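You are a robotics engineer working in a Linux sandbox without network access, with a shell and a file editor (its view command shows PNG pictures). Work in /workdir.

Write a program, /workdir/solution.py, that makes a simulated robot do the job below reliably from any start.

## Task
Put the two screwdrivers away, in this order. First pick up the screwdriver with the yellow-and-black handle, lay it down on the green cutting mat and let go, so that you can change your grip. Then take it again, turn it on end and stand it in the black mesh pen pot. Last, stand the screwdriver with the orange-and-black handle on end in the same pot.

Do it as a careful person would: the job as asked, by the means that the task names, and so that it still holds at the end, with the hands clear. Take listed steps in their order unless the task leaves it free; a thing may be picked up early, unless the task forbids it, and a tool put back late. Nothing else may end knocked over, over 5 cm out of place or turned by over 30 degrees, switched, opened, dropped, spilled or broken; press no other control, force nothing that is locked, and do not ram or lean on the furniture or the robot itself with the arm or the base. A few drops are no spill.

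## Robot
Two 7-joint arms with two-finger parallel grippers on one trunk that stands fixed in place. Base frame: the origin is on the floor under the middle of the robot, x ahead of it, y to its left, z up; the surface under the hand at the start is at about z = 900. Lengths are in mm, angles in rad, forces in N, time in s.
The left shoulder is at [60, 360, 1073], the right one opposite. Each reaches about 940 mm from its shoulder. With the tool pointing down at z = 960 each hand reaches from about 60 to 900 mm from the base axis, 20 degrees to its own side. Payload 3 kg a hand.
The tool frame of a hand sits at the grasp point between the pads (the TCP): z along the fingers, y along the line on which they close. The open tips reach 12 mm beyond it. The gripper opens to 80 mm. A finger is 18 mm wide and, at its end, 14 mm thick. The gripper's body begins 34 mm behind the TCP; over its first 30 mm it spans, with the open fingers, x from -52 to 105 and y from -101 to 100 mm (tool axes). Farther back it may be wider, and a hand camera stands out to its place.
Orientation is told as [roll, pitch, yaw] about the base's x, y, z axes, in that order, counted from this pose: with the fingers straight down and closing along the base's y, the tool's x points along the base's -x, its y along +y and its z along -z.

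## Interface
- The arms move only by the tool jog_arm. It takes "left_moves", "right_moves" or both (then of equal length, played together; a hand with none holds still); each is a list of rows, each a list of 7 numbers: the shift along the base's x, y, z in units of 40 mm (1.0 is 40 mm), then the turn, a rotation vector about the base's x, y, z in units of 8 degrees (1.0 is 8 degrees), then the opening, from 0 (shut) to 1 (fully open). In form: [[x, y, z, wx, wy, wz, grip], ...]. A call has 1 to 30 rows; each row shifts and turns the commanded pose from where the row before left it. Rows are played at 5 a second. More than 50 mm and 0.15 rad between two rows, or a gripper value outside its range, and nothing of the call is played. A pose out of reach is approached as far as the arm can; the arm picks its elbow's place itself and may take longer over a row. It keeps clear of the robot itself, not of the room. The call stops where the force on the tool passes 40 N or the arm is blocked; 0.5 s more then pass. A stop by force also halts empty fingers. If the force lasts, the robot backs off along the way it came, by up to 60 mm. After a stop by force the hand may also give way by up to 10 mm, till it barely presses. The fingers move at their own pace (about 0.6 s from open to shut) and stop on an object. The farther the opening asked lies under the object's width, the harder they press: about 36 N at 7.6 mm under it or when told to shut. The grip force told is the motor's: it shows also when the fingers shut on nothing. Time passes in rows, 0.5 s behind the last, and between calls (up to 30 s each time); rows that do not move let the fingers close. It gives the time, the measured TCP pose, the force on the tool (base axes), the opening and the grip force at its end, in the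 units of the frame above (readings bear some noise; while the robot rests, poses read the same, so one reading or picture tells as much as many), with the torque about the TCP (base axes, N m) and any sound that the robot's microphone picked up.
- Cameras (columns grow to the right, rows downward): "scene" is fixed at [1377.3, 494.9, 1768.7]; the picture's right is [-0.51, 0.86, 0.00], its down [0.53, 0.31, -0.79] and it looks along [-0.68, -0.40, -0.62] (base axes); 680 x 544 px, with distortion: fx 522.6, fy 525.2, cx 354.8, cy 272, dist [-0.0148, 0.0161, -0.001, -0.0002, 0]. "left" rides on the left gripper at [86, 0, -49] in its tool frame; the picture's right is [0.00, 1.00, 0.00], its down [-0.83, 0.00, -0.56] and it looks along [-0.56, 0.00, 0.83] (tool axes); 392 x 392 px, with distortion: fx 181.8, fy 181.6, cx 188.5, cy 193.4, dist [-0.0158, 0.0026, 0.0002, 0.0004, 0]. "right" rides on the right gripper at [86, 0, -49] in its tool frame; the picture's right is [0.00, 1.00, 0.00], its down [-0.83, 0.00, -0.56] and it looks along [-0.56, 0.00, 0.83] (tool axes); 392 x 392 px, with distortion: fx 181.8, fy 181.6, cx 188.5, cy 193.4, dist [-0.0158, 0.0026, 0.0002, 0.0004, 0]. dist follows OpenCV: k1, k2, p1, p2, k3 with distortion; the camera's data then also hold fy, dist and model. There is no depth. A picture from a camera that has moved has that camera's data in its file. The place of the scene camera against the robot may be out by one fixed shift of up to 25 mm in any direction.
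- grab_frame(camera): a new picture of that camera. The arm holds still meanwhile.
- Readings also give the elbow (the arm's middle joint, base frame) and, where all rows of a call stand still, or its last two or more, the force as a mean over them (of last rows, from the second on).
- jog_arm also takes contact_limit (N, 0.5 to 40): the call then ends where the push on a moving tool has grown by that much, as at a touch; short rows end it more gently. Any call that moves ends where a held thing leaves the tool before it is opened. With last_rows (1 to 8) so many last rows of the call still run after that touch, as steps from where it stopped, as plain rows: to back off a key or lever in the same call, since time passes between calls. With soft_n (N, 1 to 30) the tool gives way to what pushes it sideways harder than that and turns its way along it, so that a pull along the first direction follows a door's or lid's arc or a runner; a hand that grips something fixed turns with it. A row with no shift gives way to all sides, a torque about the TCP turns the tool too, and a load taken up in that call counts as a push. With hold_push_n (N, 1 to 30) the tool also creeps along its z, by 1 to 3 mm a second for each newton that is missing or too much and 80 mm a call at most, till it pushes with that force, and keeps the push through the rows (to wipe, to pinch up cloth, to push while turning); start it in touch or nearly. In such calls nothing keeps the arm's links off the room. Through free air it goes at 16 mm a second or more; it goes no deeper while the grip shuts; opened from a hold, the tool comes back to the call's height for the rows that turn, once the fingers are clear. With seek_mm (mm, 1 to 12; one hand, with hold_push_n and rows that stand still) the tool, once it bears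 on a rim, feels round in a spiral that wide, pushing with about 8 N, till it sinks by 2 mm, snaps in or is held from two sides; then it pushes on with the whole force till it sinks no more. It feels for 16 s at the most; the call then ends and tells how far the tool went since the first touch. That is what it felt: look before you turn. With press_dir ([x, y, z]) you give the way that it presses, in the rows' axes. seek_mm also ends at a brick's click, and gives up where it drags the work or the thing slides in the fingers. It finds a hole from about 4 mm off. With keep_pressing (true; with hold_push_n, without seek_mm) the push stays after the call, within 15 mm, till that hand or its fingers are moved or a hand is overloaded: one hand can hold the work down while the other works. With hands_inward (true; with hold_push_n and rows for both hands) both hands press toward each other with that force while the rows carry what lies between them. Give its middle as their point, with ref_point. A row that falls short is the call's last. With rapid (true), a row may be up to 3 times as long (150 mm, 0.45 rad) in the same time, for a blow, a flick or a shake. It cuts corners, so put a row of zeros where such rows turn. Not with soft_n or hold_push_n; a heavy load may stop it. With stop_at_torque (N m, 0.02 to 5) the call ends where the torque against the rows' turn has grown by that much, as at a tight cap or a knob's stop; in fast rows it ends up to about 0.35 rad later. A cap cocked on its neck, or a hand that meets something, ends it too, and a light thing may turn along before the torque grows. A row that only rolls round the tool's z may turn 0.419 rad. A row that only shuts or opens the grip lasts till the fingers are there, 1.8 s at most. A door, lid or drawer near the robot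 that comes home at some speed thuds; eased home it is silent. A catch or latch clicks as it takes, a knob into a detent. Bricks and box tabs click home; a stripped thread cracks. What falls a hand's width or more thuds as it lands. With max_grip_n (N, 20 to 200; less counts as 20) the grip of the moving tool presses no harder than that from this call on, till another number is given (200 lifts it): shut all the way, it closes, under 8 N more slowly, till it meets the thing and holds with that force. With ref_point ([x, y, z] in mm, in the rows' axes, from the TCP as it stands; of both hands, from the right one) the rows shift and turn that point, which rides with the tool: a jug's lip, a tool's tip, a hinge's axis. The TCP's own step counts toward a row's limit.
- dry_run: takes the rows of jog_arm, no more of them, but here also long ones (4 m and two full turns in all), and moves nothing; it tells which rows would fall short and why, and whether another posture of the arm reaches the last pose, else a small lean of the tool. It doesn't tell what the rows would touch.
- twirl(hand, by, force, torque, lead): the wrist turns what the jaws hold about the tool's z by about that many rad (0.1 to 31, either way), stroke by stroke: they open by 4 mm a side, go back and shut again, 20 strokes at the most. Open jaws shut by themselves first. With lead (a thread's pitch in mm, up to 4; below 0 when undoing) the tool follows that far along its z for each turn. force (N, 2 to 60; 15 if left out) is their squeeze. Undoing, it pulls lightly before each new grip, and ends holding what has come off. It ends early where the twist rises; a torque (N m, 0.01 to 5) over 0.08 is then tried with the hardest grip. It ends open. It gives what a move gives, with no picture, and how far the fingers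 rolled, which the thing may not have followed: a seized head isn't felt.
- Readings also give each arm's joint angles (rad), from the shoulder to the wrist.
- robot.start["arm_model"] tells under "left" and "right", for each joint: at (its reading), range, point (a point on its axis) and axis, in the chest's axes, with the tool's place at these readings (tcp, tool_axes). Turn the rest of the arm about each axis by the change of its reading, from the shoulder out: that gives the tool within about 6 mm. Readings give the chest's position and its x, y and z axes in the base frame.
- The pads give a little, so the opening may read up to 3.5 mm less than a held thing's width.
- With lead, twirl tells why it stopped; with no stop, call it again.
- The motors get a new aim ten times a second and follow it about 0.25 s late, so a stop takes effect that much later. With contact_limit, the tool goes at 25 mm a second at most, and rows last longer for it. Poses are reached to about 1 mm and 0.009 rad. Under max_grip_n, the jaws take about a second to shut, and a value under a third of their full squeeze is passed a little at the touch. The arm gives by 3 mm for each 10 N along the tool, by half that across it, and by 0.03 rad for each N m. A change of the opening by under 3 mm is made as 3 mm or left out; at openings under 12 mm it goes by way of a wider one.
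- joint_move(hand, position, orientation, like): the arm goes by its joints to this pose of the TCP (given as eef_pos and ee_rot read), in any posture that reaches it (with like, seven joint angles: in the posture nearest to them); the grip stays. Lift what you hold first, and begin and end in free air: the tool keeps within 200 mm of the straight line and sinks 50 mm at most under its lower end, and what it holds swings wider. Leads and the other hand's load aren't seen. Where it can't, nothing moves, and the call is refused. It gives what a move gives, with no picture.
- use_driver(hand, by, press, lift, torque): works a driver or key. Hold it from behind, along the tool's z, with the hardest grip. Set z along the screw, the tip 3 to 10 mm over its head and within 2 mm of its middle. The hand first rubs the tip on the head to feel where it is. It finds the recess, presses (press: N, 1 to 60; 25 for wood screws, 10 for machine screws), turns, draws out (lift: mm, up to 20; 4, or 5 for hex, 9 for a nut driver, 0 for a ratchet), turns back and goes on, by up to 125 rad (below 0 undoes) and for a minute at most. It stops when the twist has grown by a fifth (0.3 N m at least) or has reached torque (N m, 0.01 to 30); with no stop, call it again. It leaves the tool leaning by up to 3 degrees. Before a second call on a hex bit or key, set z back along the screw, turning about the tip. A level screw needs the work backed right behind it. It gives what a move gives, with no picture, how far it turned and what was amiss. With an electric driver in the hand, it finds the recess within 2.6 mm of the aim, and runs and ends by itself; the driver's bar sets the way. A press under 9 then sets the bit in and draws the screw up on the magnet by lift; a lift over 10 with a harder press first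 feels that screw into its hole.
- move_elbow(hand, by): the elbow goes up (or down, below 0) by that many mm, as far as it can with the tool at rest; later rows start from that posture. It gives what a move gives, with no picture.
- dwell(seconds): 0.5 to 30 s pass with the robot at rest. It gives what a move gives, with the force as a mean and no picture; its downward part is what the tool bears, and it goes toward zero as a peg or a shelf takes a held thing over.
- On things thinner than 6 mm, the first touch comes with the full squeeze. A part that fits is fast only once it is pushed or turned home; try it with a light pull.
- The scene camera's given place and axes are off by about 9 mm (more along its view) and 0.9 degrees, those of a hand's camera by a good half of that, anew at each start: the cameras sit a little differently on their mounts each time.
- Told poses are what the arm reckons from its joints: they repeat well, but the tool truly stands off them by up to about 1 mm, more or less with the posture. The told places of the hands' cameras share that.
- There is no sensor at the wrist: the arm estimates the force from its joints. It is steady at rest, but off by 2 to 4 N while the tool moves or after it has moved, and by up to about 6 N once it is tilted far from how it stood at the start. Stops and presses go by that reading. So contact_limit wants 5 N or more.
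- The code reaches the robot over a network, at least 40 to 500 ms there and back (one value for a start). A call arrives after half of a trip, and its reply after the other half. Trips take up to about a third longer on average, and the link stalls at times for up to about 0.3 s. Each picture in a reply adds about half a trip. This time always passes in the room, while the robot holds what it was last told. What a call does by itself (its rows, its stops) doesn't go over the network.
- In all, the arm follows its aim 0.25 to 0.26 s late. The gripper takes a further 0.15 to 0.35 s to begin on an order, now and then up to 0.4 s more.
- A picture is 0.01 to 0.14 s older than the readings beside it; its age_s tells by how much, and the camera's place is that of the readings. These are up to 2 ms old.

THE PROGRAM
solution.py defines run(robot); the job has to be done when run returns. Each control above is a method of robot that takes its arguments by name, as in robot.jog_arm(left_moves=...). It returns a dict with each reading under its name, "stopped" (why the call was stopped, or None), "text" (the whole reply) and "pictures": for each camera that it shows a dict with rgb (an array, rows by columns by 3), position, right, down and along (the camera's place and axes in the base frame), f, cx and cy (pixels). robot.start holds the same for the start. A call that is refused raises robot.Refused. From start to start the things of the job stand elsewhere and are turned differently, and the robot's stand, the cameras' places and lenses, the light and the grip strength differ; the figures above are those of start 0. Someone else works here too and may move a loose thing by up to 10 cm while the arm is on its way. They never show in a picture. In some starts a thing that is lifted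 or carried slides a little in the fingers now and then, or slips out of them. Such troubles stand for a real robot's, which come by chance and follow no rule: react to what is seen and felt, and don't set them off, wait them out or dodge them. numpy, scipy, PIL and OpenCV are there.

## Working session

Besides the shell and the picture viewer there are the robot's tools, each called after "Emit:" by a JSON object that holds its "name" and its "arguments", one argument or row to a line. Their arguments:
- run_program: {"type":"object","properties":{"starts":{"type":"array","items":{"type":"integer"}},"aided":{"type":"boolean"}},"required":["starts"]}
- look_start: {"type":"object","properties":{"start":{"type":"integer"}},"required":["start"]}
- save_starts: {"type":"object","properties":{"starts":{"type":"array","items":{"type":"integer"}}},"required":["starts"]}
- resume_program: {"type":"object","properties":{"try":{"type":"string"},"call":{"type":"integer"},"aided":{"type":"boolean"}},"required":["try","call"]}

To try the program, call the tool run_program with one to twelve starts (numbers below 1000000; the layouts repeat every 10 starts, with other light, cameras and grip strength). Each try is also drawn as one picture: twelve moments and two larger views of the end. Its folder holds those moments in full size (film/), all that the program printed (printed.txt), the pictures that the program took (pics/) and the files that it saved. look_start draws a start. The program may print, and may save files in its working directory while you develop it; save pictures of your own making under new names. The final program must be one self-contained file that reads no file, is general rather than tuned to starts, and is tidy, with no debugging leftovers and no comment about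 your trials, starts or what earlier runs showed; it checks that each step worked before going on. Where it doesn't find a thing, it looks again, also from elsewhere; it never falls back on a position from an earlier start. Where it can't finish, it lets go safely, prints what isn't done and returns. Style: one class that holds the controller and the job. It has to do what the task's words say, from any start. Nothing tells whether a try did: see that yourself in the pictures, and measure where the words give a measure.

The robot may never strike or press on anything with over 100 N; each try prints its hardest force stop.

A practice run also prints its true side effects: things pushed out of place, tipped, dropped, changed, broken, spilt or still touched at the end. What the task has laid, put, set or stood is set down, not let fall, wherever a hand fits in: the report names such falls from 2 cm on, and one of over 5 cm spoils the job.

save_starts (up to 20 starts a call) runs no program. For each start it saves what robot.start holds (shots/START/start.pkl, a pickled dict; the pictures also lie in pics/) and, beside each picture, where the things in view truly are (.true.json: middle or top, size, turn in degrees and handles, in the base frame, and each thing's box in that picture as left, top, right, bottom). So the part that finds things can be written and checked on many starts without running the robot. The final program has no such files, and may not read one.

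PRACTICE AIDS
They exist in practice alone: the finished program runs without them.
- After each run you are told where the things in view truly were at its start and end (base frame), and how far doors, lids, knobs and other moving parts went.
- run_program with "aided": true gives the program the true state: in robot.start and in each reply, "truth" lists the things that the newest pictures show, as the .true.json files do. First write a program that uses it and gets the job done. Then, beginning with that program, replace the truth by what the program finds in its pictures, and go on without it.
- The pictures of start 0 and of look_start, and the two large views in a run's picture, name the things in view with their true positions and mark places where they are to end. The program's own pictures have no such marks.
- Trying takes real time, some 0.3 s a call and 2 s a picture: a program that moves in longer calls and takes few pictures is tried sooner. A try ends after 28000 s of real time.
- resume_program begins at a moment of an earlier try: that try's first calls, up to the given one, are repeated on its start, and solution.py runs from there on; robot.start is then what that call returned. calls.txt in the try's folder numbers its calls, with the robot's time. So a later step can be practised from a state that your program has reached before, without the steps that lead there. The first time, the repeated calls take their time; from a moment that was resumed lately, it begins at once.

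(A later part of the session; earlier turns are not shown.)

View /workdir/view/m.png

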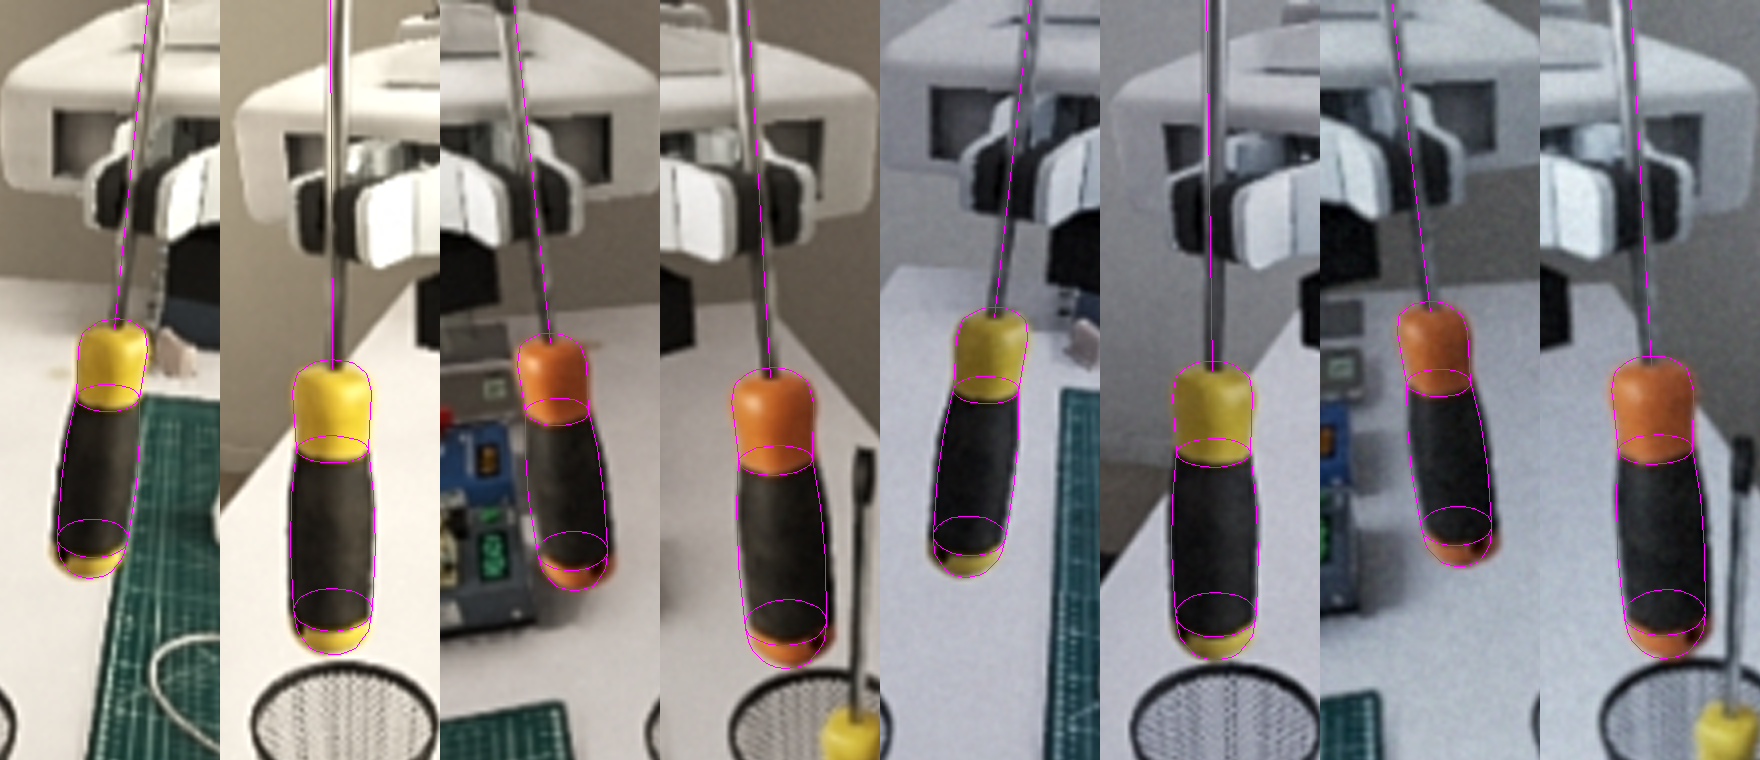

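```bash
cd /workdir && wc -l src/*.py && cat src/head.py && cat build.sh
```

```text
   59 src/dev.py
  184 src/head.py
  115 src/head_old.py
  453 src/job.py
  123 src/move.py
   58 src/plan.py
  253 src/see.py
  212 src/see_old.py
    4 src/tail.py
 1461 total
"""Put the two screwdrivers away in the mesh pen pot.

The yellow one is first carried by its handle to a bare part of the cutting mat and let go there.
Each screwdriver is then taken by its shaft, turned on end and stood in the pot on its heavy
handle, while the other hand's camera watches. Lengths are in mm, in the robot's base frame.
"""
from contextlib import suppress
from functools import partial
from itertools import chain, product
from types import SimpleNamespace

import cv2
import numpy as np
from scipy.optimize import least_squares
from scipy.spatial.transform import Rotation

EX, EY, UP = np.eye(3)
STILL = np.zeros(3)

SIDE = {"left": 1, "right": -1}
OTHER = {"left": "right", "right": "left"}
SHOULDER = {"left": (60.0, 360.0, 1073.0), "right": (60.0, -360.0, 1073.0)}
TOOL_DOWN = np.diag([-1.0, 1.0, -1.0])
WRIST_RANGE = np.radians(160.0)
CAMERA_AT = np.array([86.0, 0.0, -49.0])
CAMERA_ALONG = np.array([-0.56, 0.0, 0.83])
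# Points on the side of the hand that faces the work: its body, the box under it and the camera.
HAND_FACE = np.array([(x, y, -34.0) for x in (-30, 0, 30) for y in range(-100, 101, 20)]
                     + [(x, y, -34.0) for x in (-52, 65, 85, 105) for y in (-20, 0, 20)])
FINGERS = np.array([(0.0, y, 0.0) for y in (-45, -30, 30, 45)])
GRIP_OPENING = 0.72

BENCH_Z = 900.0
CLUTTER_Z = 1030.0
CARRYING_HEIGHTS = (965.0, 1055.0, 1175.0, 1280.0)
MAT_THICKNESS = 3.0
PLAN_CORNER = np.array([100.0, -760.0])
PLAN_CELL = 4.0
PLAN_SHAPE = (220, 380)

POT_RADIUS = 40.0
POT_HEIGHT = 98.0
POT_BAND = 7.0
POT_FLOOR_Z = BENCH_Z + 2.0
POT_RIM_Z = BENCH_Z + POT_HEIGHT

# A screwdriver is told by its butt and the way its tip points. The handle has three bands,
# each a list of (distance from the butt, radius): coloured butt, black grip, coloured neck.
HUES = {"yellow": (40.0, 72.0), "orange": (10.0, 32.0)}
BANDS = (
    ((0.0, 6.0), (4.0, 11.5), (10.0, 15.0), (18.0, 16.0)),
    ((18.0, 16.0), (45.0, 16.0), (65.0, 14.6), (81.0, 12.3)),
    ((81.0, 12.3), (99.0, 12.8), (104.0, 11.5), (106.5, 8.0)),
)
LENGTH = 214.0
HANDLE_RADIUS = 15.5
NECK_AT = 94.0
BALANCE_AT = 75.0

# A grip is (distance from the butt, lean of the wrist toward the hand's camera, facing), best first.
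# Facing 1 has the camera on the side of the tip. Only the shaft grips serve to stand a screwdriver.
SHAFT_GRIPS = ((145.0, 0.21, 1), (133.0, 0.1, 1), (160.0, 0.21, 1))
CARRYING_GRIPS = (*((along, 0.0, facing) for along in (58.0, 40.0, 70.0) for facing in (1, -1)),
                  (30.0, -0.42, 1), (70.0, -0.42, -1), (145.0, 0.21, 1), (160.0, -0.21, -1))
LYING_FREEDOMS = ((EX, STILL), (EY, STILL), (STILL, UP))
STANDING_FREEDOMS = ((EX, STILL), (EY, STILL), (UP, STILL), (STILL, EX), (STILL, EY))


def unit(vector):
    vector = np.asarray(vector, float)
    return vector / np.maximum(np.linalg.norm(vector, axis=-1, keepdims=True), 1e-9)


def level(angle):
    """Horizontal unit vector(s) at this azimuth."""
    angle = np.asarray(angle, float)
    return np.stack([np.cos(angle), np.sin(angle), np.zeros_like(angle)], -1)


def azimuth(vector):
    return np.arctan2(vector[..., 1], vector[..., 0])


def wrap(angle):
    return (angle + np.pi) % (2 * np.pi) - np.pi


def turn(rotation_vector):
    return Rotation.from_rotvec(rotation_vector).as_matrix()


def frame(x_hint, z_axis):
    """Axes (as columns) with z as given and x as near to the hint as can be."""
    z = unit(z_axis)
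    y = unit(np.cross(z, x_hint))
    return np.stack([np.cross(y, z), y, z], -1)


def at_height(point, z):
    return np.array([point[0], point[1], z], float)


def gap(a, b):
    """Horizontal distance."""
    return np.linalg.norm((np.asarray(a) - np.asarray(b))[..., :2], axis=-1)


def grid(*axes):
    return np.stack(np.meshgrid(*axes, indexing="ij"), -1).reshape(-1, len(axes)).astype(float)


def ramp(value, low, high):
    return np.clip((value - low) / (high - low), 0.0, 1.0)


def project(view, points):
    """Pixel places and depths of points in a view."""
    local = (np.asarray(points, float) - view.eye) @ view.axes
    depth = local[..., 2]
    flat = np.clip(local[..., :2] / np.maximum(depth, 1.0)[..., None], -3.0, 3.0)
    r2 = np.minimum((flat ** 2).sum(-1, keepdims=True), 2.5)
    return flat * (1 + view.dist[0] * r2 + view.dist[1] * r2 ** 2) * view.focal + view.centre, depth


def hit(view, pixels, z):
    """Where the rays through these pixels meet the level z."""
    flat = (np.asarray(pixels, float) - view.centre) / view.focal
    r2 = (flat ** 2).sum(-1, keepdims=True)
    flat = flat / (1 + view.dist[0] * r2 + view.dist[1] * r2 ** 2)
    rays = np.concatenate([flat, np.ones_like(r2)], -1) @ view.axes.T
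    return view.eye + rays * (z - view.eye[2]) / np.minimum(rays[..., 2:], -1e-3)


def sample(image, pixels, outside=0.0):
    """Bilinear values of a one-channel image at pixel places."""
    flat = np.asarray(pixels, np.float32).reshape(-1, 2)
    padded = np.zeros(((len(flat) // 1024 + 1) * 1024, 2), np.float32)
    padded[:len(flat)] = flat
    values = cv2.remap(image, padded.reshape(-1, 1024, 2), None, cv2.INTER_LINEAR, borderValue=outside)
    return values.ravel()[:len(flat)].reshape(np.shape(pixels)[:-1])


def plan_points(z):
    """The middles of the cells of the bench's plan, at a height."""
    cells = np.moveaxis(np.indices(PLAN_SHAPE), 0, -1)
    return np.dstack([PLAN_CORNER + PLAN_CELL * cells, np.full(PLAN_SHAPE, z)])


def on_plan(plan, points):
    """The values of a plan under these points; 0 beyond it."""
    return sample(np.float32(plan), ((points[..., :2] - PLAN_CORNER) / PLAN_CELL)[..., ::-1])


def inset(mask):
    """How far each cell lies within a mask, in cells; negative outside."""
    inner, outer = (cv2.distanceTransform(np.uint8(part), cv2.DIST_L2, 5) for part in (mask > 0, mask == 0))
    return np.clip(inner - outer, -200.0, 200.0)


def apart(pose, other):
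    """How much two poses differ, in mm, with 0.01 rad counted as 1 mm."""
    return max(np.linalg.norm(pose[0] - other[0]), 100 * Rotation.from_matrix(pose[1] @ other[1].T).magnitude())


def raised(pose, z):
    return at_height(pose[0], z), pose[1]


class ScrewdriverJob:
    """Controls the two arms and does the job. A pose is a position and the tool's axes (columns)."""

    def __init__(self, robot):
        self.robot = robot
        self.readings = dict(robot.start)
        self.opening = dict.fromkeys(SIDE, 1.0)
        self.mount = {camera: np.zeros(6) for camera in (*SIDE, "scene")}
        self.overviews = []
        self.plan = None
        self.pot = None
        self.lying = dict.fromkeys(HUES)
        self.held = dict.fromkeys(SIDE)
        self.standing = {}
        self.laid_on_mat = False

#!/bin/sh
cd /workdir
cat src/head.py src/see.py src/plan.py src/move.py src/job.py > core.py
cat core.py src/tail.py > final.py
if [ "$1" = final ]; then cp final.py solution.py; else cat core.py src/dev.py > solution.py; fi
python3 -c "import ast;ast.parse(open('solution.py').read())"
```

```bash
cd /workdir && cat src/see.py
```

```text
    # ------------------------------------------------------------------ pictures

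    def look(self, camera, overview=False):
        """A new view. An overview, taken from above with the hand open, is kept for the plan."""
        if overview and self.opening[camera] < 1.0:
            self.set_opening(camera, 1.0)
        view = self.develop(camera, self.robot.grab_frame(camera=camera)["pictures"][camera])
        if overview:
            self.overviews.append(view)
        return view

    def develop(self, camera, picture):
        """A picture as a view: white-balanced against the bench, with its cue maps and camera."""
        rgb = picture["rgb"].astype(np.float32)
        pixels = rgb[::3, ::3].reshape(-1, 3)
        level_of = pixels.min(1)
        low, high = np.percentile(level_of, [72, 94])
        rgb /= np.maximum(np.median(pixels[(level_of >= low) & (level_of <= high)], 0), 1.0)
        smooth = cv2.GaussianBlur(rgb, (0, 0), 0.7)
        hue, saturation, value = cv2.split(cv2.cvtColor(smooth, cv2.COLOR_RGB2HSV))
        chroma = saturation * value
        green = ramp((smooth[..., 1] - smooth[..., 0]) / (value + 0.05), 0.08, 0.2)
        rows, columns = np.indices(value.shape)
        fingers = (rows > 335) | (rows > 232) & (np.abs(columns - picture["cx"]) > 55)
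        unmasked = np.float32(~fingers if camera in SIDE else np.ones_like(fingers))
        view = SimpleNamespace(
            camera=camera, rgb=rgb, light=smooth.mean(2), unmasked=unmasked,
            dark=ramp(value, 0.62, 0.42) * ramp(chroma, 0.22, 0.12) * (1 - green),
            colour={name: ramp(chroma, 0.08, 0.36) * ramp(saturation, 0.2, 0.35)
                    * ramp(hue, first - 4, first) * ramp(hue, last + 4, last)
                    for name, (first, last) in HUES.items()},
            told_eye=np.array(picture["position"], float),
            told_axes=np.column_stack([picture["right"], picture["down"], picture["along"]]),
            focal=np.array([picture["f"], picture.get("fy", picture["f"])], float),
            centre=np.array([picture["cx"], picture["cy"]], float),
            dist=np.array(picture.get("dist", [0.0, 0.0]), float))
        return self.remount(view, self.mount[camera])

    @staticmethod
    def remount(view, mount):
        """Sets a view's camera to its told place, corrected by a shift and turn in its own axes."""
        view.eye = view.told_eye + view.told_axes @ mount[:3]
        view.axes = view.told_axes @ turn(mount[3:])
        return view

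    # ------------------------------------------------------------------ seeing the pot

    @staticmethod
    def pot_match(view, feet):
        """For each trial foot point: how well a dark rim ring and a dark base disc show there."""
        feet = np.asarray(feet, float).reshape(-1, 1, 3)
        out = level(np.linspace(0, 2 * np.pi, 48, endpoint=False))
        middle = feet.mean((0, 1))

        def across(ring, width):
            """Pixel steps across a ring's outline, outward."""
            pixels, depth = project(view, middle + ring)
            along = unit(np.roll(pixels, -1, 0) - np.roll(pixels, 1, 0))
            normal = along[:, ::-1] * [1, -1]
            normal *= np.sign(np.sum(normal * (pixels - pixels.mean(0))))
            return normal * (1.0 + width * view.focal[0] / np.maximum(depth, 30.0))[:, None]

        def light(pixels):
            return sample(view.light, pixels, np.nan)

        ring = out * (POT_RADIUS - 1.0) + UP * (POT_HEIGHT - POT_BAND / 2)
        pixels, step = project(view, feet + ring)[0], across(ring, 3.0)
        rim = np.minimum(light(pixels + step), light(pixels - step)) - light(pixels)
        facing = np.sum(out * (view.eye - middle - out * POT_RADIUS), -1) > 0
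        ring = out * (POT_RADIUS - 0.5) + UP * np.where(facing, 0.0, POT_BAND)[:, None]
        pixels, step = project(view, feet + ring)[0], across(ring, 0.5)
        base = light(pixels + step) - light(pixels - step)
        return [np.maximum(np.nan_to_num(cue), -0.02).mean(1) for cue in (rim, base)]

    def fit_pot(self, view, foot, reach, free_height):
        """The pot's best foot point within reach of a guess, and how well it matches."""
        step = max(reach / 6.0, 0.5)
        while True:
            span = np.arange(-reach, reach + step / 2, step)
            toward = (view.eye - foot) / np.linalg.norm(view.eye - foot)
            depths = span[::2] * 1.5 if free_height else [0.0]
            steps = grid(span, span, depths)
            feet = foot + steps * [1, 1, 0] + steps[:, 2:] * toward
            rim, base = self.pot_match(view, feet)
            best = np.argmax(rim + base)
            foot = feet[best]
            if step < 0.3:
                return SimpleNamespace(foot=foot, rim=rim[best], base=base[best], match=rim[best] + base[best])
            reach, step = 4 * step / 2.5, step / 2.5

    def see_pot(self, view, free_height=False):
        """The pot as this view shows it, or None. Where it was last seen, a weaker match will do."""
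        xs, ys = np.arange(120.0, 820.0, 4.0), np.arange(-700.0, 700.0, 4.0)
        spots = grid(xs, ys, [BENCH_Z + 3])
        pixels, depth = project(view, spots)
        plan = np.where(depth > 40, sample(view.light, pixels, 0.5), 0.5).reshape(len(xs), len(ys))
        radius = 4.0 * np.hypot(*np.mgrid[-15:16, -15:16])
        disc, around = (np.float32(mask / mask.sum()) for mask in (radius < 34, (radius > 46) & (radius < 58)))
        inside = cv2.filter2D(plan, -1, disc)
        blot = cv2.filter2D(np.log(plan + 0.05), -1, around) - np.log(inside + 0.05)
        peaks = np.flatnonzero((blot == cv2.dilate(blot, np.ones((13, 13)))) & (blot > 0.2) & (inside < 0.5))
        peaks = peaks[np.argsort(-blot.ravel()[peaks])][:12]
        fits = [self.fit_pot(view, at_height(spots[peak], BENCH_Z), 15.0, free_height) for peak in peaks]
        fits = [fit for fit in fits if min(fit.rim, fit.base) > 0.06
                and fit.match > (0.3 if self.pot is not None and gap(fit.foot, self.pot) < 15 else 0.45)]
        return max(fits, key=lambda fit: fit.match, default=None)

    @staticmethod
    def solve_mount(views, feet):
        """The camera's error on its mount that makes several sightings of the pot agree."""
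        sightings = [(foot - view.eye) @ view.axes for view, foot in zip(views, feet)]

        def misses(x):
            out = [x[:3] / 5.0, x[3:6] / 0.007]
            for view, sighting in zip(views, sightings):
                miss = ((at_height(x[6:], BENCH_Z) - view.told_eye) @ view.told_axes - x[:3]) @ turn(x[3:6]) - sighting
                ray = unit(sighting)
                out.append((miss - 0.6 * ray * (miss @ ray)) / 0.7)
            return np.concatenate(out)

        result = least_squares(misses, np.r_[np.zeros(6), feet[0][:2]], x_scale=[1, 1, 1, .003, .003, .003, 1, 1])
        return result.x[:6], at_height(result.x[6:], BENCH_Z), np.abs(result.fun[6:]).max() * 0.7

    # ------------------------------------------------------------------ seeing a screwdriver

    @staticmethod
    def outlines(view, butt, way):
        """The pixel outlines of a handle's three bands, with their numbers, farthest first."""
        axes = frame(EX if abs(way[0]) < 0.7 else EY, way)
        circle = level(np.linspace(0, 2 * np.pi, 20, endpoint=False)) @ axes.T
        rings = np.array(BANDS)
        pixels = project(view, butt + rings[..., 0, None, None] * way + rings[..., 1, None, None] * circle)[0]
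        abeam = (view.eye - butt) @ way
        distance = np.maximum(rings[:, 0, 0] - abeam, abeam - rings[:, -1, 0])
        return [(band, cv2.convexHull(np.float32(pixels[band].reshape(-1, 2)))[:, 0]) for band in np.argsort(-distance)]

    def render(self, view, butt, way, box):
        """The shares of coloured and of black handle in each pixel of a box (left, top, right, bottom)."""
        fine = 3
        size = box[2:] - box[:2]
        canvas = np.zeros((size[1] * fine, size[0] * fine, 2), np.uint8)
        for band, outline in self.outlines(view, butt, way):
            corners = np.int32(np.round(((outline - box[:2] + 0.5) * fine - 0.5) * 16))
            cv2.fillConvexPoly(canvas, corners, (0, 255) if band == 1 else (255, 0), cv2.LINE_8, 4)
        small = cv2.resize(canvas, tuple(map(int, size)), interpolation=cv2.INTER_AREA)
        return cv2.GaussianBlur(np.float32(small) / 255, (0, 0), 0.9)

    def fit_driver(self, name, views, butt, way, freedoms):
        """Refines a screwdriver's pose along the given freedoms, each a (shift, turn about the neck).

        The result's match is the overlap of the expected and the seen colour, and its black the
        share of the grip that looks black.
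        """
        shifts, turns = np.array(freedoms).transpose(1, 0, 2)
        patches = []
        for view in views:
            corners = np.concatenate([outline for _, outline in self.outlines(view, butt, way)])
            margin = 5 + 0.12 * np.ptp(corners, axis=0).max()
            box = np.int32(np.clip(np.r_[corners.min(0) - margin, corners.max(0) + margin], 0, view.light.shape[::-1] * 2))
            if min(box[2:] - box[:2]) < 6:
                return SimpleNamespace(butt=butt, way=way, match=0.0, black=0.0)
            patches.append((view, box, np.s_[box[1]:box[3], box[0]:box[2]]))
        colour = np.concatenate([view.colour[name][cut].ravel() for view, _, cut in patches])
        dark = np.concatenate([view.dark[cut].ravel() for view, _, cut in patches])

        def pose(x):
            turned = turn(x @ turns / 60.0) @ way
            return butt + NECK_AT * (way - turned) + x @ shifts, turned

        def pictures(x):
            return [self.render(view, *pose(x), box) for view, box, _ in patches]

        def misses(x):
            paint, black = np.concatenate([picture.reshape(-1, 2) for picture in pictures(x)]).T
            return np.concatenate([0.05 * x, paint - colour, 0.5 * black * (1 - dark)])

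        x = np.zeros(len(freedoms))
        now = misses(x)
        for _ in range(20):
            slopes = np.column_stack([misses(x + nudge) - misses(x - nudge) for nudge in np.eye(len(x)) * 0.5])
            step = -np.linalg.solve(slopes.T @ slopes, slopes.T @ now)
            trials = [(misses(x + step * gain), x + step * gain) for gain in (0.5, 1.0, 2.5)]
            better, moved = min(trials, key=lambda trial: trial[0] @ trial[0])
            if better @ better > now @ now * 0.9995:
                break
            now, x = better, moved
        butt, way = pose(x)
        paint, black = np.concatenate([picture.reshape(-1, 2) for picture in pictures(x)]).T
        near = np.concatenate([cv2.dilate(picture.sum(2), np.ones((7, 7))).ravel() for picture in pictures(x)]) > 0.1
        return SimpleNamespace(
            butt=butt, way=way,
            match=np.minimum(paint, colour).sum() / (np.maximum(paint, colour)[near].sum() + 5),
            black=(black * dark).sum() / (black.sum() + 1))

    @staticmethod
    def driver_match(name, view, butts, ways):
        """A quick score for many trial poses: colour on butt and neck, black between them."""
        def along(image, *places):
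            points = butts[:, None] + np.array(places)[:, None] * ways[:, None]
            toward = view.eye - points
            outward = unit(toward - np.sum(toward * ways[:, None], -1, keepdims=True) * ways[:, None])
            return sample(image, project(view, points + 9.0 * outward)[0]).mean(1)

        colour = cv2.GaussianBlur(view.colour[name], (0, 0), 1.0)
        return (along(colour, 87, 94, 101) + 0.7 * along(colour, 3, 7)
                + along(view.dark, 26, 38, 50, 62, 72) - 0.5 * along(colour, 120, 130))

    def see_lying(self, name, view):
        """A screwdriver that lies with its whole handle in this view, or None."""
        count, _, stats, centres = cv2.connectedComponentsWithStats(np.uint8(view.colour[name] > 0.5))
        ways = level(np.radians(np.arange(0, 360, 5)))
        trials = []
        for blob in range(1, count):
            neck = hit(view, centres[blob], BENCH_Z + HANDLE_RADIUS + 5)
            area = stats[blob, cv2.CC_STAT_AREA] * (project(view, neck)[1] / view.focal[0]) ** 2
            if 150 < area < 2500 and 150 < neck[0] < 900 and abs(neck[1]) < 720:
                butts = self.at_rest(neck) - NECK_AT * ways
                scores = self.driver_match(name, view, butts, ways)
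                trials.append((scores.max(), butts[scores.argmax()], ways[scores.argmax()]))
        trials.sort(key=lambda trial: -trial[0])
        fits = [self.fit_driver(name, [view], butt, way, LYING_FREEDOMS) for score, butt, way in trials[:4] if score > 1.2]
        fits = [fit for fit in fits if fit.match > 0.45 and fit.black > 0.6 and sample(
            view.unmasked, project(view, fit.butt + np.array([[-5.0], [50.0], [115.0]]) * fit.way)[0]).min() > 0.5]
        return max(fits, key=lambda fit: fit.match + fit.black, default=None)

    def see_held(self, hand, view, may_swing=True):
        """The held screwdriver as the other hand sees it; it may have slid or swung between the pads."""
        held = self.held[hand]
        position, axes = self.pose(hand)
        butt, way = position + axes @ held.butt, axes @ held.way
        along = (position - butt) @ way
        slides, swings = grid(np.arange(-42, 43, 3), np.radians(np.arange(-36, 37, 3)) if may_swing else [0]).T
        ways = Rotation.from_rotvec(swings[:, None] * axes[:, 1]).apply(way)
        butts = butt + along * way - (along + slides[:, None]) * ways
        best = self.driver_match(held.name, view, butts, ways).argmax()
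        freedoms = [(ways[best], STILL), (np.cross(ways[best], axes[:, 1]), STILL)] + [(STILL, axes[:, 1])] * may_swing
        return self.fit_driver(held.name, [view], butts[best], ways[best], freedoms)

    def see_standing(self, name, views):
        """A screwdriver whose neck all these views show in the pot's mouth, its butt told from the pot's foot; or None."""
        offsets = grid(np.arange(-36, 37, 2), np.arange(-36, 37, 2), np.arange(-16, 15, 2))
        necks = at_height(self.pot, POT_FLOOR_Z + NECK_AT) + offsets[gap(offsets, STILL) < 36]
        shown = np.min([sample(view.colour[name], project(view, necks)[0]) for view in views], axis=0) > 0.4
        if shown.sum() < 60:
            return None
        neck = necks[shown].mean(0)
        offsets = grid(np.arange(-24, 25, 2), np.arange(-24, 25, 2), [0])
        butts = at_height(self.pot, POT_FLOOR_Z) + offsets[gap(offsets, STILL) < 25]
        ways = unit(neck - butts)
        best = sum(self.driver_match(name, view, butts, ways) for view in views).argmax()
        fit = self.fit_driver(name, views, neck - NECK_AT * ways[best], ways[best], STANDING_FREEDOMS)
        fit.butt = fit.butt - self.pot
        return fit
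```

```bash
cd /workdir && cat src/plan.py src/move.py
```

```text
    # ------------------------------------------------------------------ the plan of the bench

    def draw_plan(self):
        """Works out from the overviews where the mat is, what is bare and where there is room above."""
        cells = plan_points(BENCH_Z)
        green, pale = np.zeros((2, *PLAN_SHAPE), bool)
        nearest = np.full(PLAN_SHAPE, np.inf)
        for view in self.overviews:
            hue, saturation, value = cv2.split(cv2.cvtColor(cv2.GaussianBlur(view.rgb, (0, 0), 1.0), cv2.COLOR_RGB2HSV))
            view.green = np.float32((hue > 130) & (hue < 200) & (saturation > 0.17) & (value > 0.15))
            for operation in (cv2.MORPH_CLOSE, cv2.MORPH_OPEN):
                view.green = cv2.morphologyEx(view.green, operation, np.ones((3, 3)))
            view.pale = np.float32((saturation < 0.17) & (value > 0.5))
            pixels, depth = project(view, cells)
            distance = np.linalg.norm(cells - view.eye, axis=-1)
            better = (depth > 50) & (sample(view.unmasked, pixels) > 0.99) & (distance < nearest)
            nearest[better] = distance[better]
            green[better] = sample(view.green, pixels[better]) > 0.5
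            pale[better] = sample(view.pale, pixels[better]) > 0.5
        mat = np.zeros(PLAN_SHAPE, np.uint8)
        _, labels, stats, _ = cv2.connectedComponentsWithStats(np.uint8(green))
        patches = np.uint8(green & (stats[labels, cv2.CC_STAT_AREA] > 300))
        if patches.any():
            cv2.fillConvexPoly(mat, cv2.convexHull(cv2.findNonZero(patches)), 1)
        within_mat = inset(mat) > 3
        bare = cv2.morphologyEx(np.uint8(green | pale & ~within_mat), cv2.MORPH_CLOSE, np.ones((3, 3)))
        bench = inset(bare) > 6
        edge = PLAN_CORNER[0] + PLAN_CELL * (np.median(bench.argmax(0)[bench.any(0)]) - 6)
        self.plan = SimpleNamespace(
            views=list(self.overviews), edge=edge, mat=mat, bare_mat=PLAN_CELL * inset(green & (mat > 0)),
            bare=PLAN_CELL * inset(bare * (cells[..., 0] > edge + 30)))
        for view in self.overviews:
            floor = hit(view, np.moveaxis(np.indices(view.light.shape)[::-1], 0, -1), BENCH_Z)
            clear = np.uint8((view.green + view.pale * (1 - on_plan(within_mat, floor)) > 0.5) | (floor[..., 0] < edge + 10))
            for driver in filter(None, self.lying.values()):
                for pixel, depth in zip(*project(view, driver.butt + np.arange(0, LENGTH, 10)[:, None] * driver.way)):
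                    if depth > 80:
                        cv2.circle(clear, tuple(map(int, pixel)), int(28 * view.focal[0] / depth), 1, -1)
            view.room = inset(cv2.morphologyEx(clear, cv2.MORPH_CLOSE, np.ones((5, 5))) * view.unmasked)

    def room(self, points):
        """How far points in the air are from things, by the best sight of bare ground under or past them.

        Near the pot the room falls off steeply.
        """
        room = np.where(points[..., 2] > CLUTTER_Z, 200.0, np.maximum(on_plan(self.plan.bare + 50, points) - 50, -50.0))
        for view in self.plan.views:
            pixels, depth = project(view, points)
            seen = sample(view.room, pixels, -50.0) * depth / view.focal[0]
            room = np.where(depth > 50, np.maximum(room, seen), room)
        top = POT_FLOOR_Z + LENGTH + 10 if self.standing else POT_RIM_Z + 10
        return np.where(points[..., 2] < top, np.minimum(room, 4 * (gap(points, self.pot) - POT_RADIUS - 18)), room)

    def at_rest(self, point):
        """This place at the height of the axis of a screwdriver that lies there."""
        on_mat = on_plan(self.plan.mat, point) > 0.5
        return at_height(point, BENCH_Z + MAT_THICKNESS * on_mat + HANDLE_RADIUS)

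    # ------------------------------------------------------------------ moving

    def pose(self, hand):
        return (np.array(self.readings[f"{hand}_eef_pos"], float),
                Rotation.from_euler("xyz", self.readings[f"{hand}_ee_rot"]).as_matrix() @ TOOL_DOWN)

    @staticmethod
    def easy_yaw(hand, position):
        """The tool's yaw at which the wrist is in the middle of its range."""
        return azimuth(position - SHOULDER[hand]) - SIDE[hand] * np.pi / 4

    def attitude(self, hand, pose):
        """A pose's tilt (a rotation vector) with its yaw, counted within the wrist's range, added as z."""
        turned = pose[1] @ TOOL_DOWN
        _, _, z, w = Rotation.from_matrix(turned).as_quat()
        middle = self.easy_yaw(hand, pose[0])
        yaw = middle + wrap(2 * np.arctan2(z, w) - middle)
        return at_height(Rotation.from_matrix(turn(-yaw * UP) @ turned).as_rotvec(), yaw)

    def wrist_room(self, hand, pose):
        """How far the wrist is from the end of its range at a pose."""
        return WRIST_RANGE - abs(self.attitude(hand, pose)[2] - self.easy_yaw(hand, pose[0]))

    def path(self, hand, start, goal, stride=40.0, swing=0.13):
        """Poses along a straight way, turning in the sense that the wrist can."""
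        first, last = self.attitude(hand, start), self.attitude(hand, goal)
        angle = gap(first, last) + abs(last[2] - first[2])
        count = int(max(np.linalg.norm(goal[0] - start[0]) / stride, angle / swing)) + 1
        return [(position, turn(attitude * UP) @ turn(attitude * [1, 1, 0]) @ TOOL_DOWN) for position, attitude
                in zip(np.linspace(start[0], goal[0], count + 1), np.linspace(first, last, count + 1))][1:]

    def rows(self, hand, poses):
        return {f"{hand}_moves": [
            [*map(float, (end[0] - start[0]) / 40.0),
             *map(float, Rotation.from_matrix(end[1] @ start[1].T).as_rotvec() / np.radians(8.0)), self.opening[hand]]
            for start, end in zip([self.pose(hand)] + poses, poses)]}

    def reachable(self, hand, *goals):
        poses = [self.pose(hand)]
        for goal in goals:
            poses += self.path(hand, poses[-1], goal, stride=250.0, swing=0.8)
        return "every row is in reach" in self.robot.dry_run(**self.rows(hand, poses[1:31]))["text"]

    def jog(self, hand, poses, **options):
        """Plays poses as rows and returns why the robot stopped early, if it did."""
        self.readings.update(self.robot.jog_arm(**self.rows(hand, poses), **options))
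        held, stopped = self.held[hand], self.readings["stopped"]
        if held and self.readings[f"{hand}_grasp_force"] < 8:
            self.readings.update(self.robot.dwell(seconds=1.0))
        if held and self.readings[f"{hand}_width"] < 2.5:
            self.forget_held(hand)
            raise RuntimeError(f"the {held.name} screwdriver slipped out of the fingers")
        return stopped

    def go(self, hand, goal, stride=40.0, slack=2.0, touch=None):
        """Moves the tool straight to a pose. With touch (N), returns whether it met something first."""
        options = {"contact_limit": touch} if touch else {}
        for _ in range(5):
            if apart(self.pose(hand), goal) < slack:
                return False
            stopped = self.jog(hand, self.path(hand, self.pose(hand), goal, stride)[:30], **options)
            if stopped and touch:
                return True
            if stopped:
                raise RuntimeError(f"the {hand} arm was {stopped}")
        if apart(self.pose(hand), goal) > slack + 3:
            raise RuntimeError(f"the {hand} arm cannot reach {np.round(goal[0])}")
        return False

    def lower(self, hand, goal, enough, touch=6.0):
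        """Feels its way down to a pose, till a touch below the height enough or two touches at one height."""
        height = np.inf
        while self.go(hand, goal, stride=4.5, slack=1.5, touch=touch):
            last, height = height, self.pose(hand)[0][2]
            if height < enough or height > last - 1.5:
                break
        return self.pose(hand)[0][2] < enough

    def travel(self, hand, goal, slack=2.0):
        """Goes to a pose over the top of all that stands on the bench."""
        height = POT_FLOOR_Z + LENGTH + 60 if self.standing else CLUTTER_Z + 30
        for pose in (self.pose(hand), goal):
            self.go(hand, raised(pose, max(pose[0][2], height)), slack=max(slack, 10.0))
        self.go(hand, goal, slack=slack)

    def park(self, hand):
        self.travel(hand, (np.array([380.0, SIDE[hand] * 500.0, 1250.0]), TOOL_DOWN), slack=20.0)

    def set_opening(self, hand, opening):
        self.opening[hand] = opening
        self.jog(hand, [self.pose(hand)])
        return self.readings[f"{hand}_width"]

    @staticmethod
    def looking_down(eye, top_azimuth):
        """The tool's pose that points its camera straight down from eye."""
        axes = frame(level(top_azimuth), -UP) @ frame(EX, CAMERA_ALONG).T
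        return eye - axes @ CAMERA_AT, axes

    def watching_pot(self, hand):
        """The pose from which a hand sees the pot and what the other hand holds over it."""
        toward = level(-SIDE[hand] * np.radians(105.0))
        return self.pot - 200 * toward + 210 * UP, frame(UP, toward - 0.21 * UP)

    @staticmethod
    def gripping(driver, along, lean, facing):
        """The pose for a grip on a lying screwdriver."""
        ahead = facing * driver.way
        return driver.butt + along * driver.way + 1.5 * UP, frame(ahead, -UP * np.cos(lean) - ahead * np.sin(lean))

    @staticmethod
    def placing(held, butt, way, back):
        """The pose that puts the held screwdriver there, with the wrist on the side back."""
        axes = frame(back, way) @ frame(-UP, held.way).T
        return butt - axes @ held.butt, axes

    def forget_held(self, hand):
        """Takes it that the held screwdriver now lies below where it was."""
        held, self.held[hand] = self.held[hand], None
        position, axes = self.pose(hand)
        self.lying[held.name] = SimpleNamespace(
            butt=self.at_rest(position + axes @ held.butt), way=level(azimuth(axes @ held.way)))
```

```bash
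cd /workdir && sed -n 1,235p src/job.py
```

```text
    # ------------------------------------------------------------------ finding things

    def sweep(self):
        """Yields new views of the bench: from above with each free hand, from the room, then from more places."""
        places = [(True, 300.0), None, (False, 300.0), (True, 80.0), (False, 40.0), (True, 560.0), (False, 560.0)]
        for place in places:
            if place is None:
                yield self.look("scene")
                continue
            for hand in SIDE:
                if not self.held[hand]:
                    near, y = place[0], SIDE[hand] * place[1]
                    self.park(OTHER[hand])
                    self.travel(hand, self.looking_down(np.array([470.0, y, 1330.0]), np.pi) if near
                                else (np.array([640.0, y, 1220.0]), TOOL_DOWN), slack=40.0)
                    yield self.look(hand, overview=True)

    def find_pot(self, views):
        pot = next(filter(None, map(self.see_pot, views)), None)
        if not pot:
            raise RuntimeError("the pot was not found")
        self.pot = pot.foot

    def watch_pot(self, hand):
        """Looks at the pot from the hand's side, notes where it stands and returns the view."""
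        if apart(self.pose(hand), self.watching_pot(hand)) > 25:
            self.travel(hand, self.watching_pot(hand), slack=20.0)
        view = self.look(hand)
        self.find_pot([view])
        return view

    def over_pot(self, hand, top):
        """A pose in reach from which a hand looks down on the pot, with the picture's top at this azimuth."""
        toward = unit(at_height(SHOULDER[hand] - self.pot, 0.0))
        poses = [self.looking_down(self.pot + 300 * UP + shift * toward, top) for shift in (0, 40, 80, 120)]
        return next((pose for pose in poses if self.reachable(hand, pose)), poses[-1])

    def calibrate(self, hand):
        """Finds how a hand's camera sits on its mount, by looking at the pot from three sides."""
        self.park(OTHER[hand])
        for _ in range(3):
            views, feet = [], []
            for top in (125.0, -115.0, None):
                self.travel(hand, self.over_pot(hand, SIDE[hand] * np.radians(top)) if top
                            else self.watching_pot(hand), slack=30.0)
                views.append(self.look(hand, overview=True))
                pot = self.see_pot(views[-1], free_height=True)
                if not pot:
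                    self.find_pot(self.sweep())
                    break
                feet.append(pot.foot)
                self.pot = at_height(pot.foot, BENCH_Z)
            else:
                mount, foot, miss = self.solve_mount(views, feet)
                if miss < 2.5:
                    self.mount[hand], self.pot = mount, foot
                    for view in self.overviews:
                        self.remount(view, self.mount[view.camera])
                    return
        raise RuntimeError(f"the {hand} camera's sightings of the pot do not agree")

    def survey(self):
        """Looks the bench over, finds the pot and the screwdrivers and calibrates both hands' cameras."""
        sweep = self.sweep()
        views = [next(sweep), next(sweep)]
        self.find_pot(chain(views, sweep))
        for hand in ("right", "left"):
            self.calibrate(hand)
        self.draw_plan()
        for name in HUES:
            fits = filter(None, (self.see_lying(name, view) for view in self.overviews))
            self.lying[name] = max(fits, key=lambda fit: fit.match + fit.black, default=None)

    def overlook(self, name, guess):
        """Looks down on the place where a screwdriver should lie. Returns the hand over it, or None if it isn't seen."""
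        for _ in range(3):
            middle = guess.butt + LENGTH / 2 * guess.way
            hand = "left" if middle[1] > 0 else "right"
            poses = [raised(self.gripping(guess, LENGTH / 2, 0.0, facing), BENCH_Z + 220) for facing in (1, -1)]
            self.park(OTHER[hand])
            self.travel(hand, poses[0] if self.wrist_room(hand, poses[0]) > 0 else poses[1], slack=25.0)
            view = self.look(hand, overview=True)
            self.lying[name] = seen = self.see_lying(name, view)
            pot = self.see_pot(view)
            if pot and gap(pot.foot, self.pot) > 15:
                self.pot = pot.foot
            self.draw_plan()
            if not seen:
                return None
            if gap(seen.butt, guess.butt) < 40 and seen.way @ guess.way > 0.9:
                return hand
            guess = seen
        return None

    def find(self, name):
        """Finds a lying screwdriver, where it was last seen or anywhere else. Returns the hand that is over it."""
        for guess in chain([self.lying[name]], (self.see_lying(name, view) for view in self.sweep())):
            hand = guess and self.overlook(name, guess)
            if hand:
                return hand
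        raise RuntimeError(f"the {name} screwdriver was not found")

    # ------------------------------------------------------------------ picking up and laying down

    def choose_grip(self, hand, name, grips, least_room):
        """The one of these grips that is in reach and leaves the hand the most room; None if none will do."""
        rated = []
        for rank, grip in enumerate(grips):
            pose = self.gripping(self.lying[name], *grip)
            outline = pose[0] + HAND_FACE @ pose[1].T
            if self.wrist_room(hand, pose) > 0 and gap(outline, self.pot).min() > POT_RADIUS + 4:
                rated.append((min(self.room(outline).min(), 15.0) - 2 * rank, grip, pose))
        for room, grip, pose in sorted(rated, key=lambda option: -option[0]):
            if room > least_room and self.reachable(hand, raised(pose, pose[0][2] + 80), pose):
                return grip
        return None

    def still_there(self, name, hand, grip, tolerance):
        """Looks at a screwdriver from close by. Returns its pose if the place to grip it has not moved."""
        last = self.lying[name]
        seen = self.fit_driver(name, [self.look(hand)], last.butt, last.way, LYING_FREEDOMS)
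        shift = self.gripping(seen, *grip)[0] - self.gripping(last, *grip)[0]
        return seen if seen.match > 0.35 and np.linalg.norm(shift - 0.4 * (shift @ last.way) * last.way) < tolerance else None

    def close_on(self, hand, name, driver, grip):
        """Shuts the hand on a screwdriver and returns whether the opening shows that it holds it."""
        width, along = self.set_opening(hand, 0.0), grip[0]
        if not (3.0 < width < 9.0 if along > NECK_AT else 22.0 < width < 40.0):
            self.set_opening(hand, GRIP_OPENING)
            return False
        position, axes = self.pose(hand)
        way = unit(axes.T @ driver.way * [1, 0, 1])
        gripped = axes.T @ (driver.butt + along * driver.way - position) * [1, 0, 1]
        self.held[hand] = SimpleNamespace(name=name, butt=gripped - along * way, way=way, grip=grip)
        return True

    def pick_up(self, name, to_stand):
        """Grips a lying screwdriver, with a shaft grip if it is to stand and there is room. Returns the hand."""
        for _ in range(5):
            hand = self.find(name)
            grip = (to_stand and self.choose_grip(hand, name, SHAFT_GRIPS, -25.0)
                    or self.choose_grip(hand, name, CARRYING_GRIPS, -np.inf))
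            if not grip:
                raise RuntimeError(f"there is no room for the hand at the {name} screwdriver")
            pose = self.gripping(self.lying[name], *grip)
            if apart(self.pose(hand), (self.pose(hand)[0], pose[1])) > 50:
                self.travel(hand, raised(pose, BENCH_Z + 220), slack=10.0)
            self.opening[hand] = GRIP_OPENING
            self.go(hand, raised(pose, pose[0][2] + 80), stride=25.0)
            seen = self.still_there(name, hand, grip, 15.0)
            if not seen:
                continue
            self.lying[name] = seen
            pose = self.gripping(seen, *grip)
            self.go(hand, raised(pose, pose[0][2] + 70), stride=25.0)
            if (self.lower(hand, pose, pose[0][2] + 4) and self.still_there(name, hand, grip, 10.0)
                    and self.close_on(hand, name, seen, grip)):
                return hand
        raise RuntimeError(f"the {name} screwdriver could not be gripped")

    def choose_spot(self, hand, on_mat):
        """The pose for laying the held screwdriver on bare ground, where the hand can then take it by its shaft."""
        held, here = self.held[hand], self.pose(hand)[0]
        ground = self.plan.bare_mat if on_mat else self.plan.bare
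        room = self.room(plan_points(BENCH_Z + 50))
        cells = plan_points(BENCH_Z + HANDLE_RADIUS)
        butts = cells[::2, ::2][(ground[::2, ::2] > 14) & (SIDE[hand] * cells[::2, ::2, 1] > -60)]
        along, radius = np.arange(0.0, LENGTH + 10, 20.0), np.repeat([20.0, 8.0], 6)
        spots = []
        for way in level(np.radians(np.arange(0, 360, 15))):
            margin = (on_plan(ground, butts[:, None] + along[:, None] * way) - radius).min(1, initial=np.inf)
            places, margin = butts[margin > 0], margin[margin > 0]
            poses = [self.placing(held, STILL, way, UP), self.gripping(SimpleNamespace(butt=STILL, way=way), *SHAFT_GRIPS[0])]
            score = np.minimum(2 * margin, 30.0)
            for offset, axes in poses:
                positions = places + offset
                strain = np.abs(wrap(azimuth(-axes[:, 0]) - self.easy_yaw(hand, positions)))
                score = np.min([score, on_plan(room, positions[:, None] + HAND_FACE @ axes.T).min(1),
                                on_plan(self.plan.bare, positions[:, None] + FINGERS @ axes.T).min(1) * 2 - 10,
                                200 * (WRIST_RANGE - 0.1 - strain), SIDE[hand] * positions[:, 1] - 20,
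                                (gap(positions, SHOULDER[hand]) - 240) / 2, (780 - gap(positions, SHOULDER[hand])) / 2], axis=0)
            swing = abs(self.attitude(hand, (here, poses[0][1]))[2] - self.attitude(hand, self.pose(hand))[2])
            score -= 0.01 * gap(places + poses[0][0], here) + 0.5 * swing
            if len(places):
                spots.append((score.max(), places[score.argmax()], way))
        for score, butt, way in sorted(spots, key=lambda spot: -spot[0])[:8]:
            spot = SimpleNamespace(butt=at_height(butt, self.at_rest(butt + NECK_AT / 2 * way)[2]), way=way)
            pose = self.placing(held, spot.butt, way, UP)
            if score > -45 and self.reachable(hand, raised(pose, CLUTTER_Z), pose, self.gripping(spot, *SHAFT_GRIPS[0])):
                return pose
        raise RuntimeError("no bare place was found to lay the screwdriver on")

    def is_clear(self, hand, route):
        """Whether, along these poses, hand and screwdriver have room and the screwdriver keeps off the bench's edge."""
        held = self.held[hand]
        along = np.r_[BALANCE_AT, np.linspace(0, LENGTH, 9)]
        body = np.vstack([held.butt + along[:, None] * held.way, HAND_FACE])
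        needed = np.r_[np.where(along < LENGTH / 2, 20.0, 6.0), np.full(len(HAND_FACE), -20.0)]
        poses = chain(route[:1], *(self.path(hand, *leg, stride=30.0, swing=0.2) for leg in zip(route, route[1:])))
        points = np.array([position + body @ axes.T for position, axes in poses]) - 18 * UP
        balance = points[:, 0, 0]
        return (points[..., 2].min() > BENCH_Z + 25 and balance.min() > min(balance[0] - 5, self.plan.edge + 100)
                and (self.room(points) > needed).all() and self.reachable(hand, *route))

    def routes(self, hand, start, goal):
        """Yields level routes between two poses: the straight one, then ever longer ones round a corner."""
        yield [start, goal]
        corners = grid(self.plan.edge + np.arange(120, 400, 50), SIDE[hand] * np.arange(-40, 600, 60), [goal[0][2]])
        detours = gap(corners, start[0]) + gap(corners, goal[0])
        for corner, (before, after) in product(corners[np.argsort(detours)][:30], ((goal, goal), (start, start), (start, goal))):
            yield [start, (corner, before[1]), (corner, after[1]), goal]

    def carry(self, hand, goal):
        """Lifts the held screwdriver and takes it to above a pose, as low as the things on the way allow."""
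        start = self.pose(hand)
        routes = (route for height in CARRYING_HEIGHTS if height >= goal[0][2]
                  for route in self.routes(hand, raised(start, height), raised(goal, height)))
        highest = [raised(pose, CARRYING_HEIGHTS[-1]) for pose in (start, goal)]
        for pose in next((route for route in routes if self.is_clear(hand, route)), highest):
            self.go(hand, pose, stride=22.0)

    def lay_down(self, hand, on_mat):
        """Lays the held screwdriver on a bare place, lets go and lifts the hand."""
        pose = self.choose_spot(hand, on_mat)
        self.carry(hand, pose)
        self.go(hand, raised(pose, min(self.pose(hand)[0][2], pose[0][2] + 90)), stride=20.0)
        if not self.lower(hand, raised(pose, pose[0][2] - 5), pose[0][2] + 6):
            self.lower(hand, raised(pose, pose[0][2] - 5), pose[0][2] + 6, touch=10.0)
        self.forget_held(hand)
        self.set_opening(hand, GRIP_OPENING)
        self.go(hand, raised(self.pose(hand), BENCH_Z + 120), stride=20.0, slack=5.0)

    def lay_on_mat(self, name):
        self.lay_down(self.pick_up(name, to_stand=False), on_mat=True)
```

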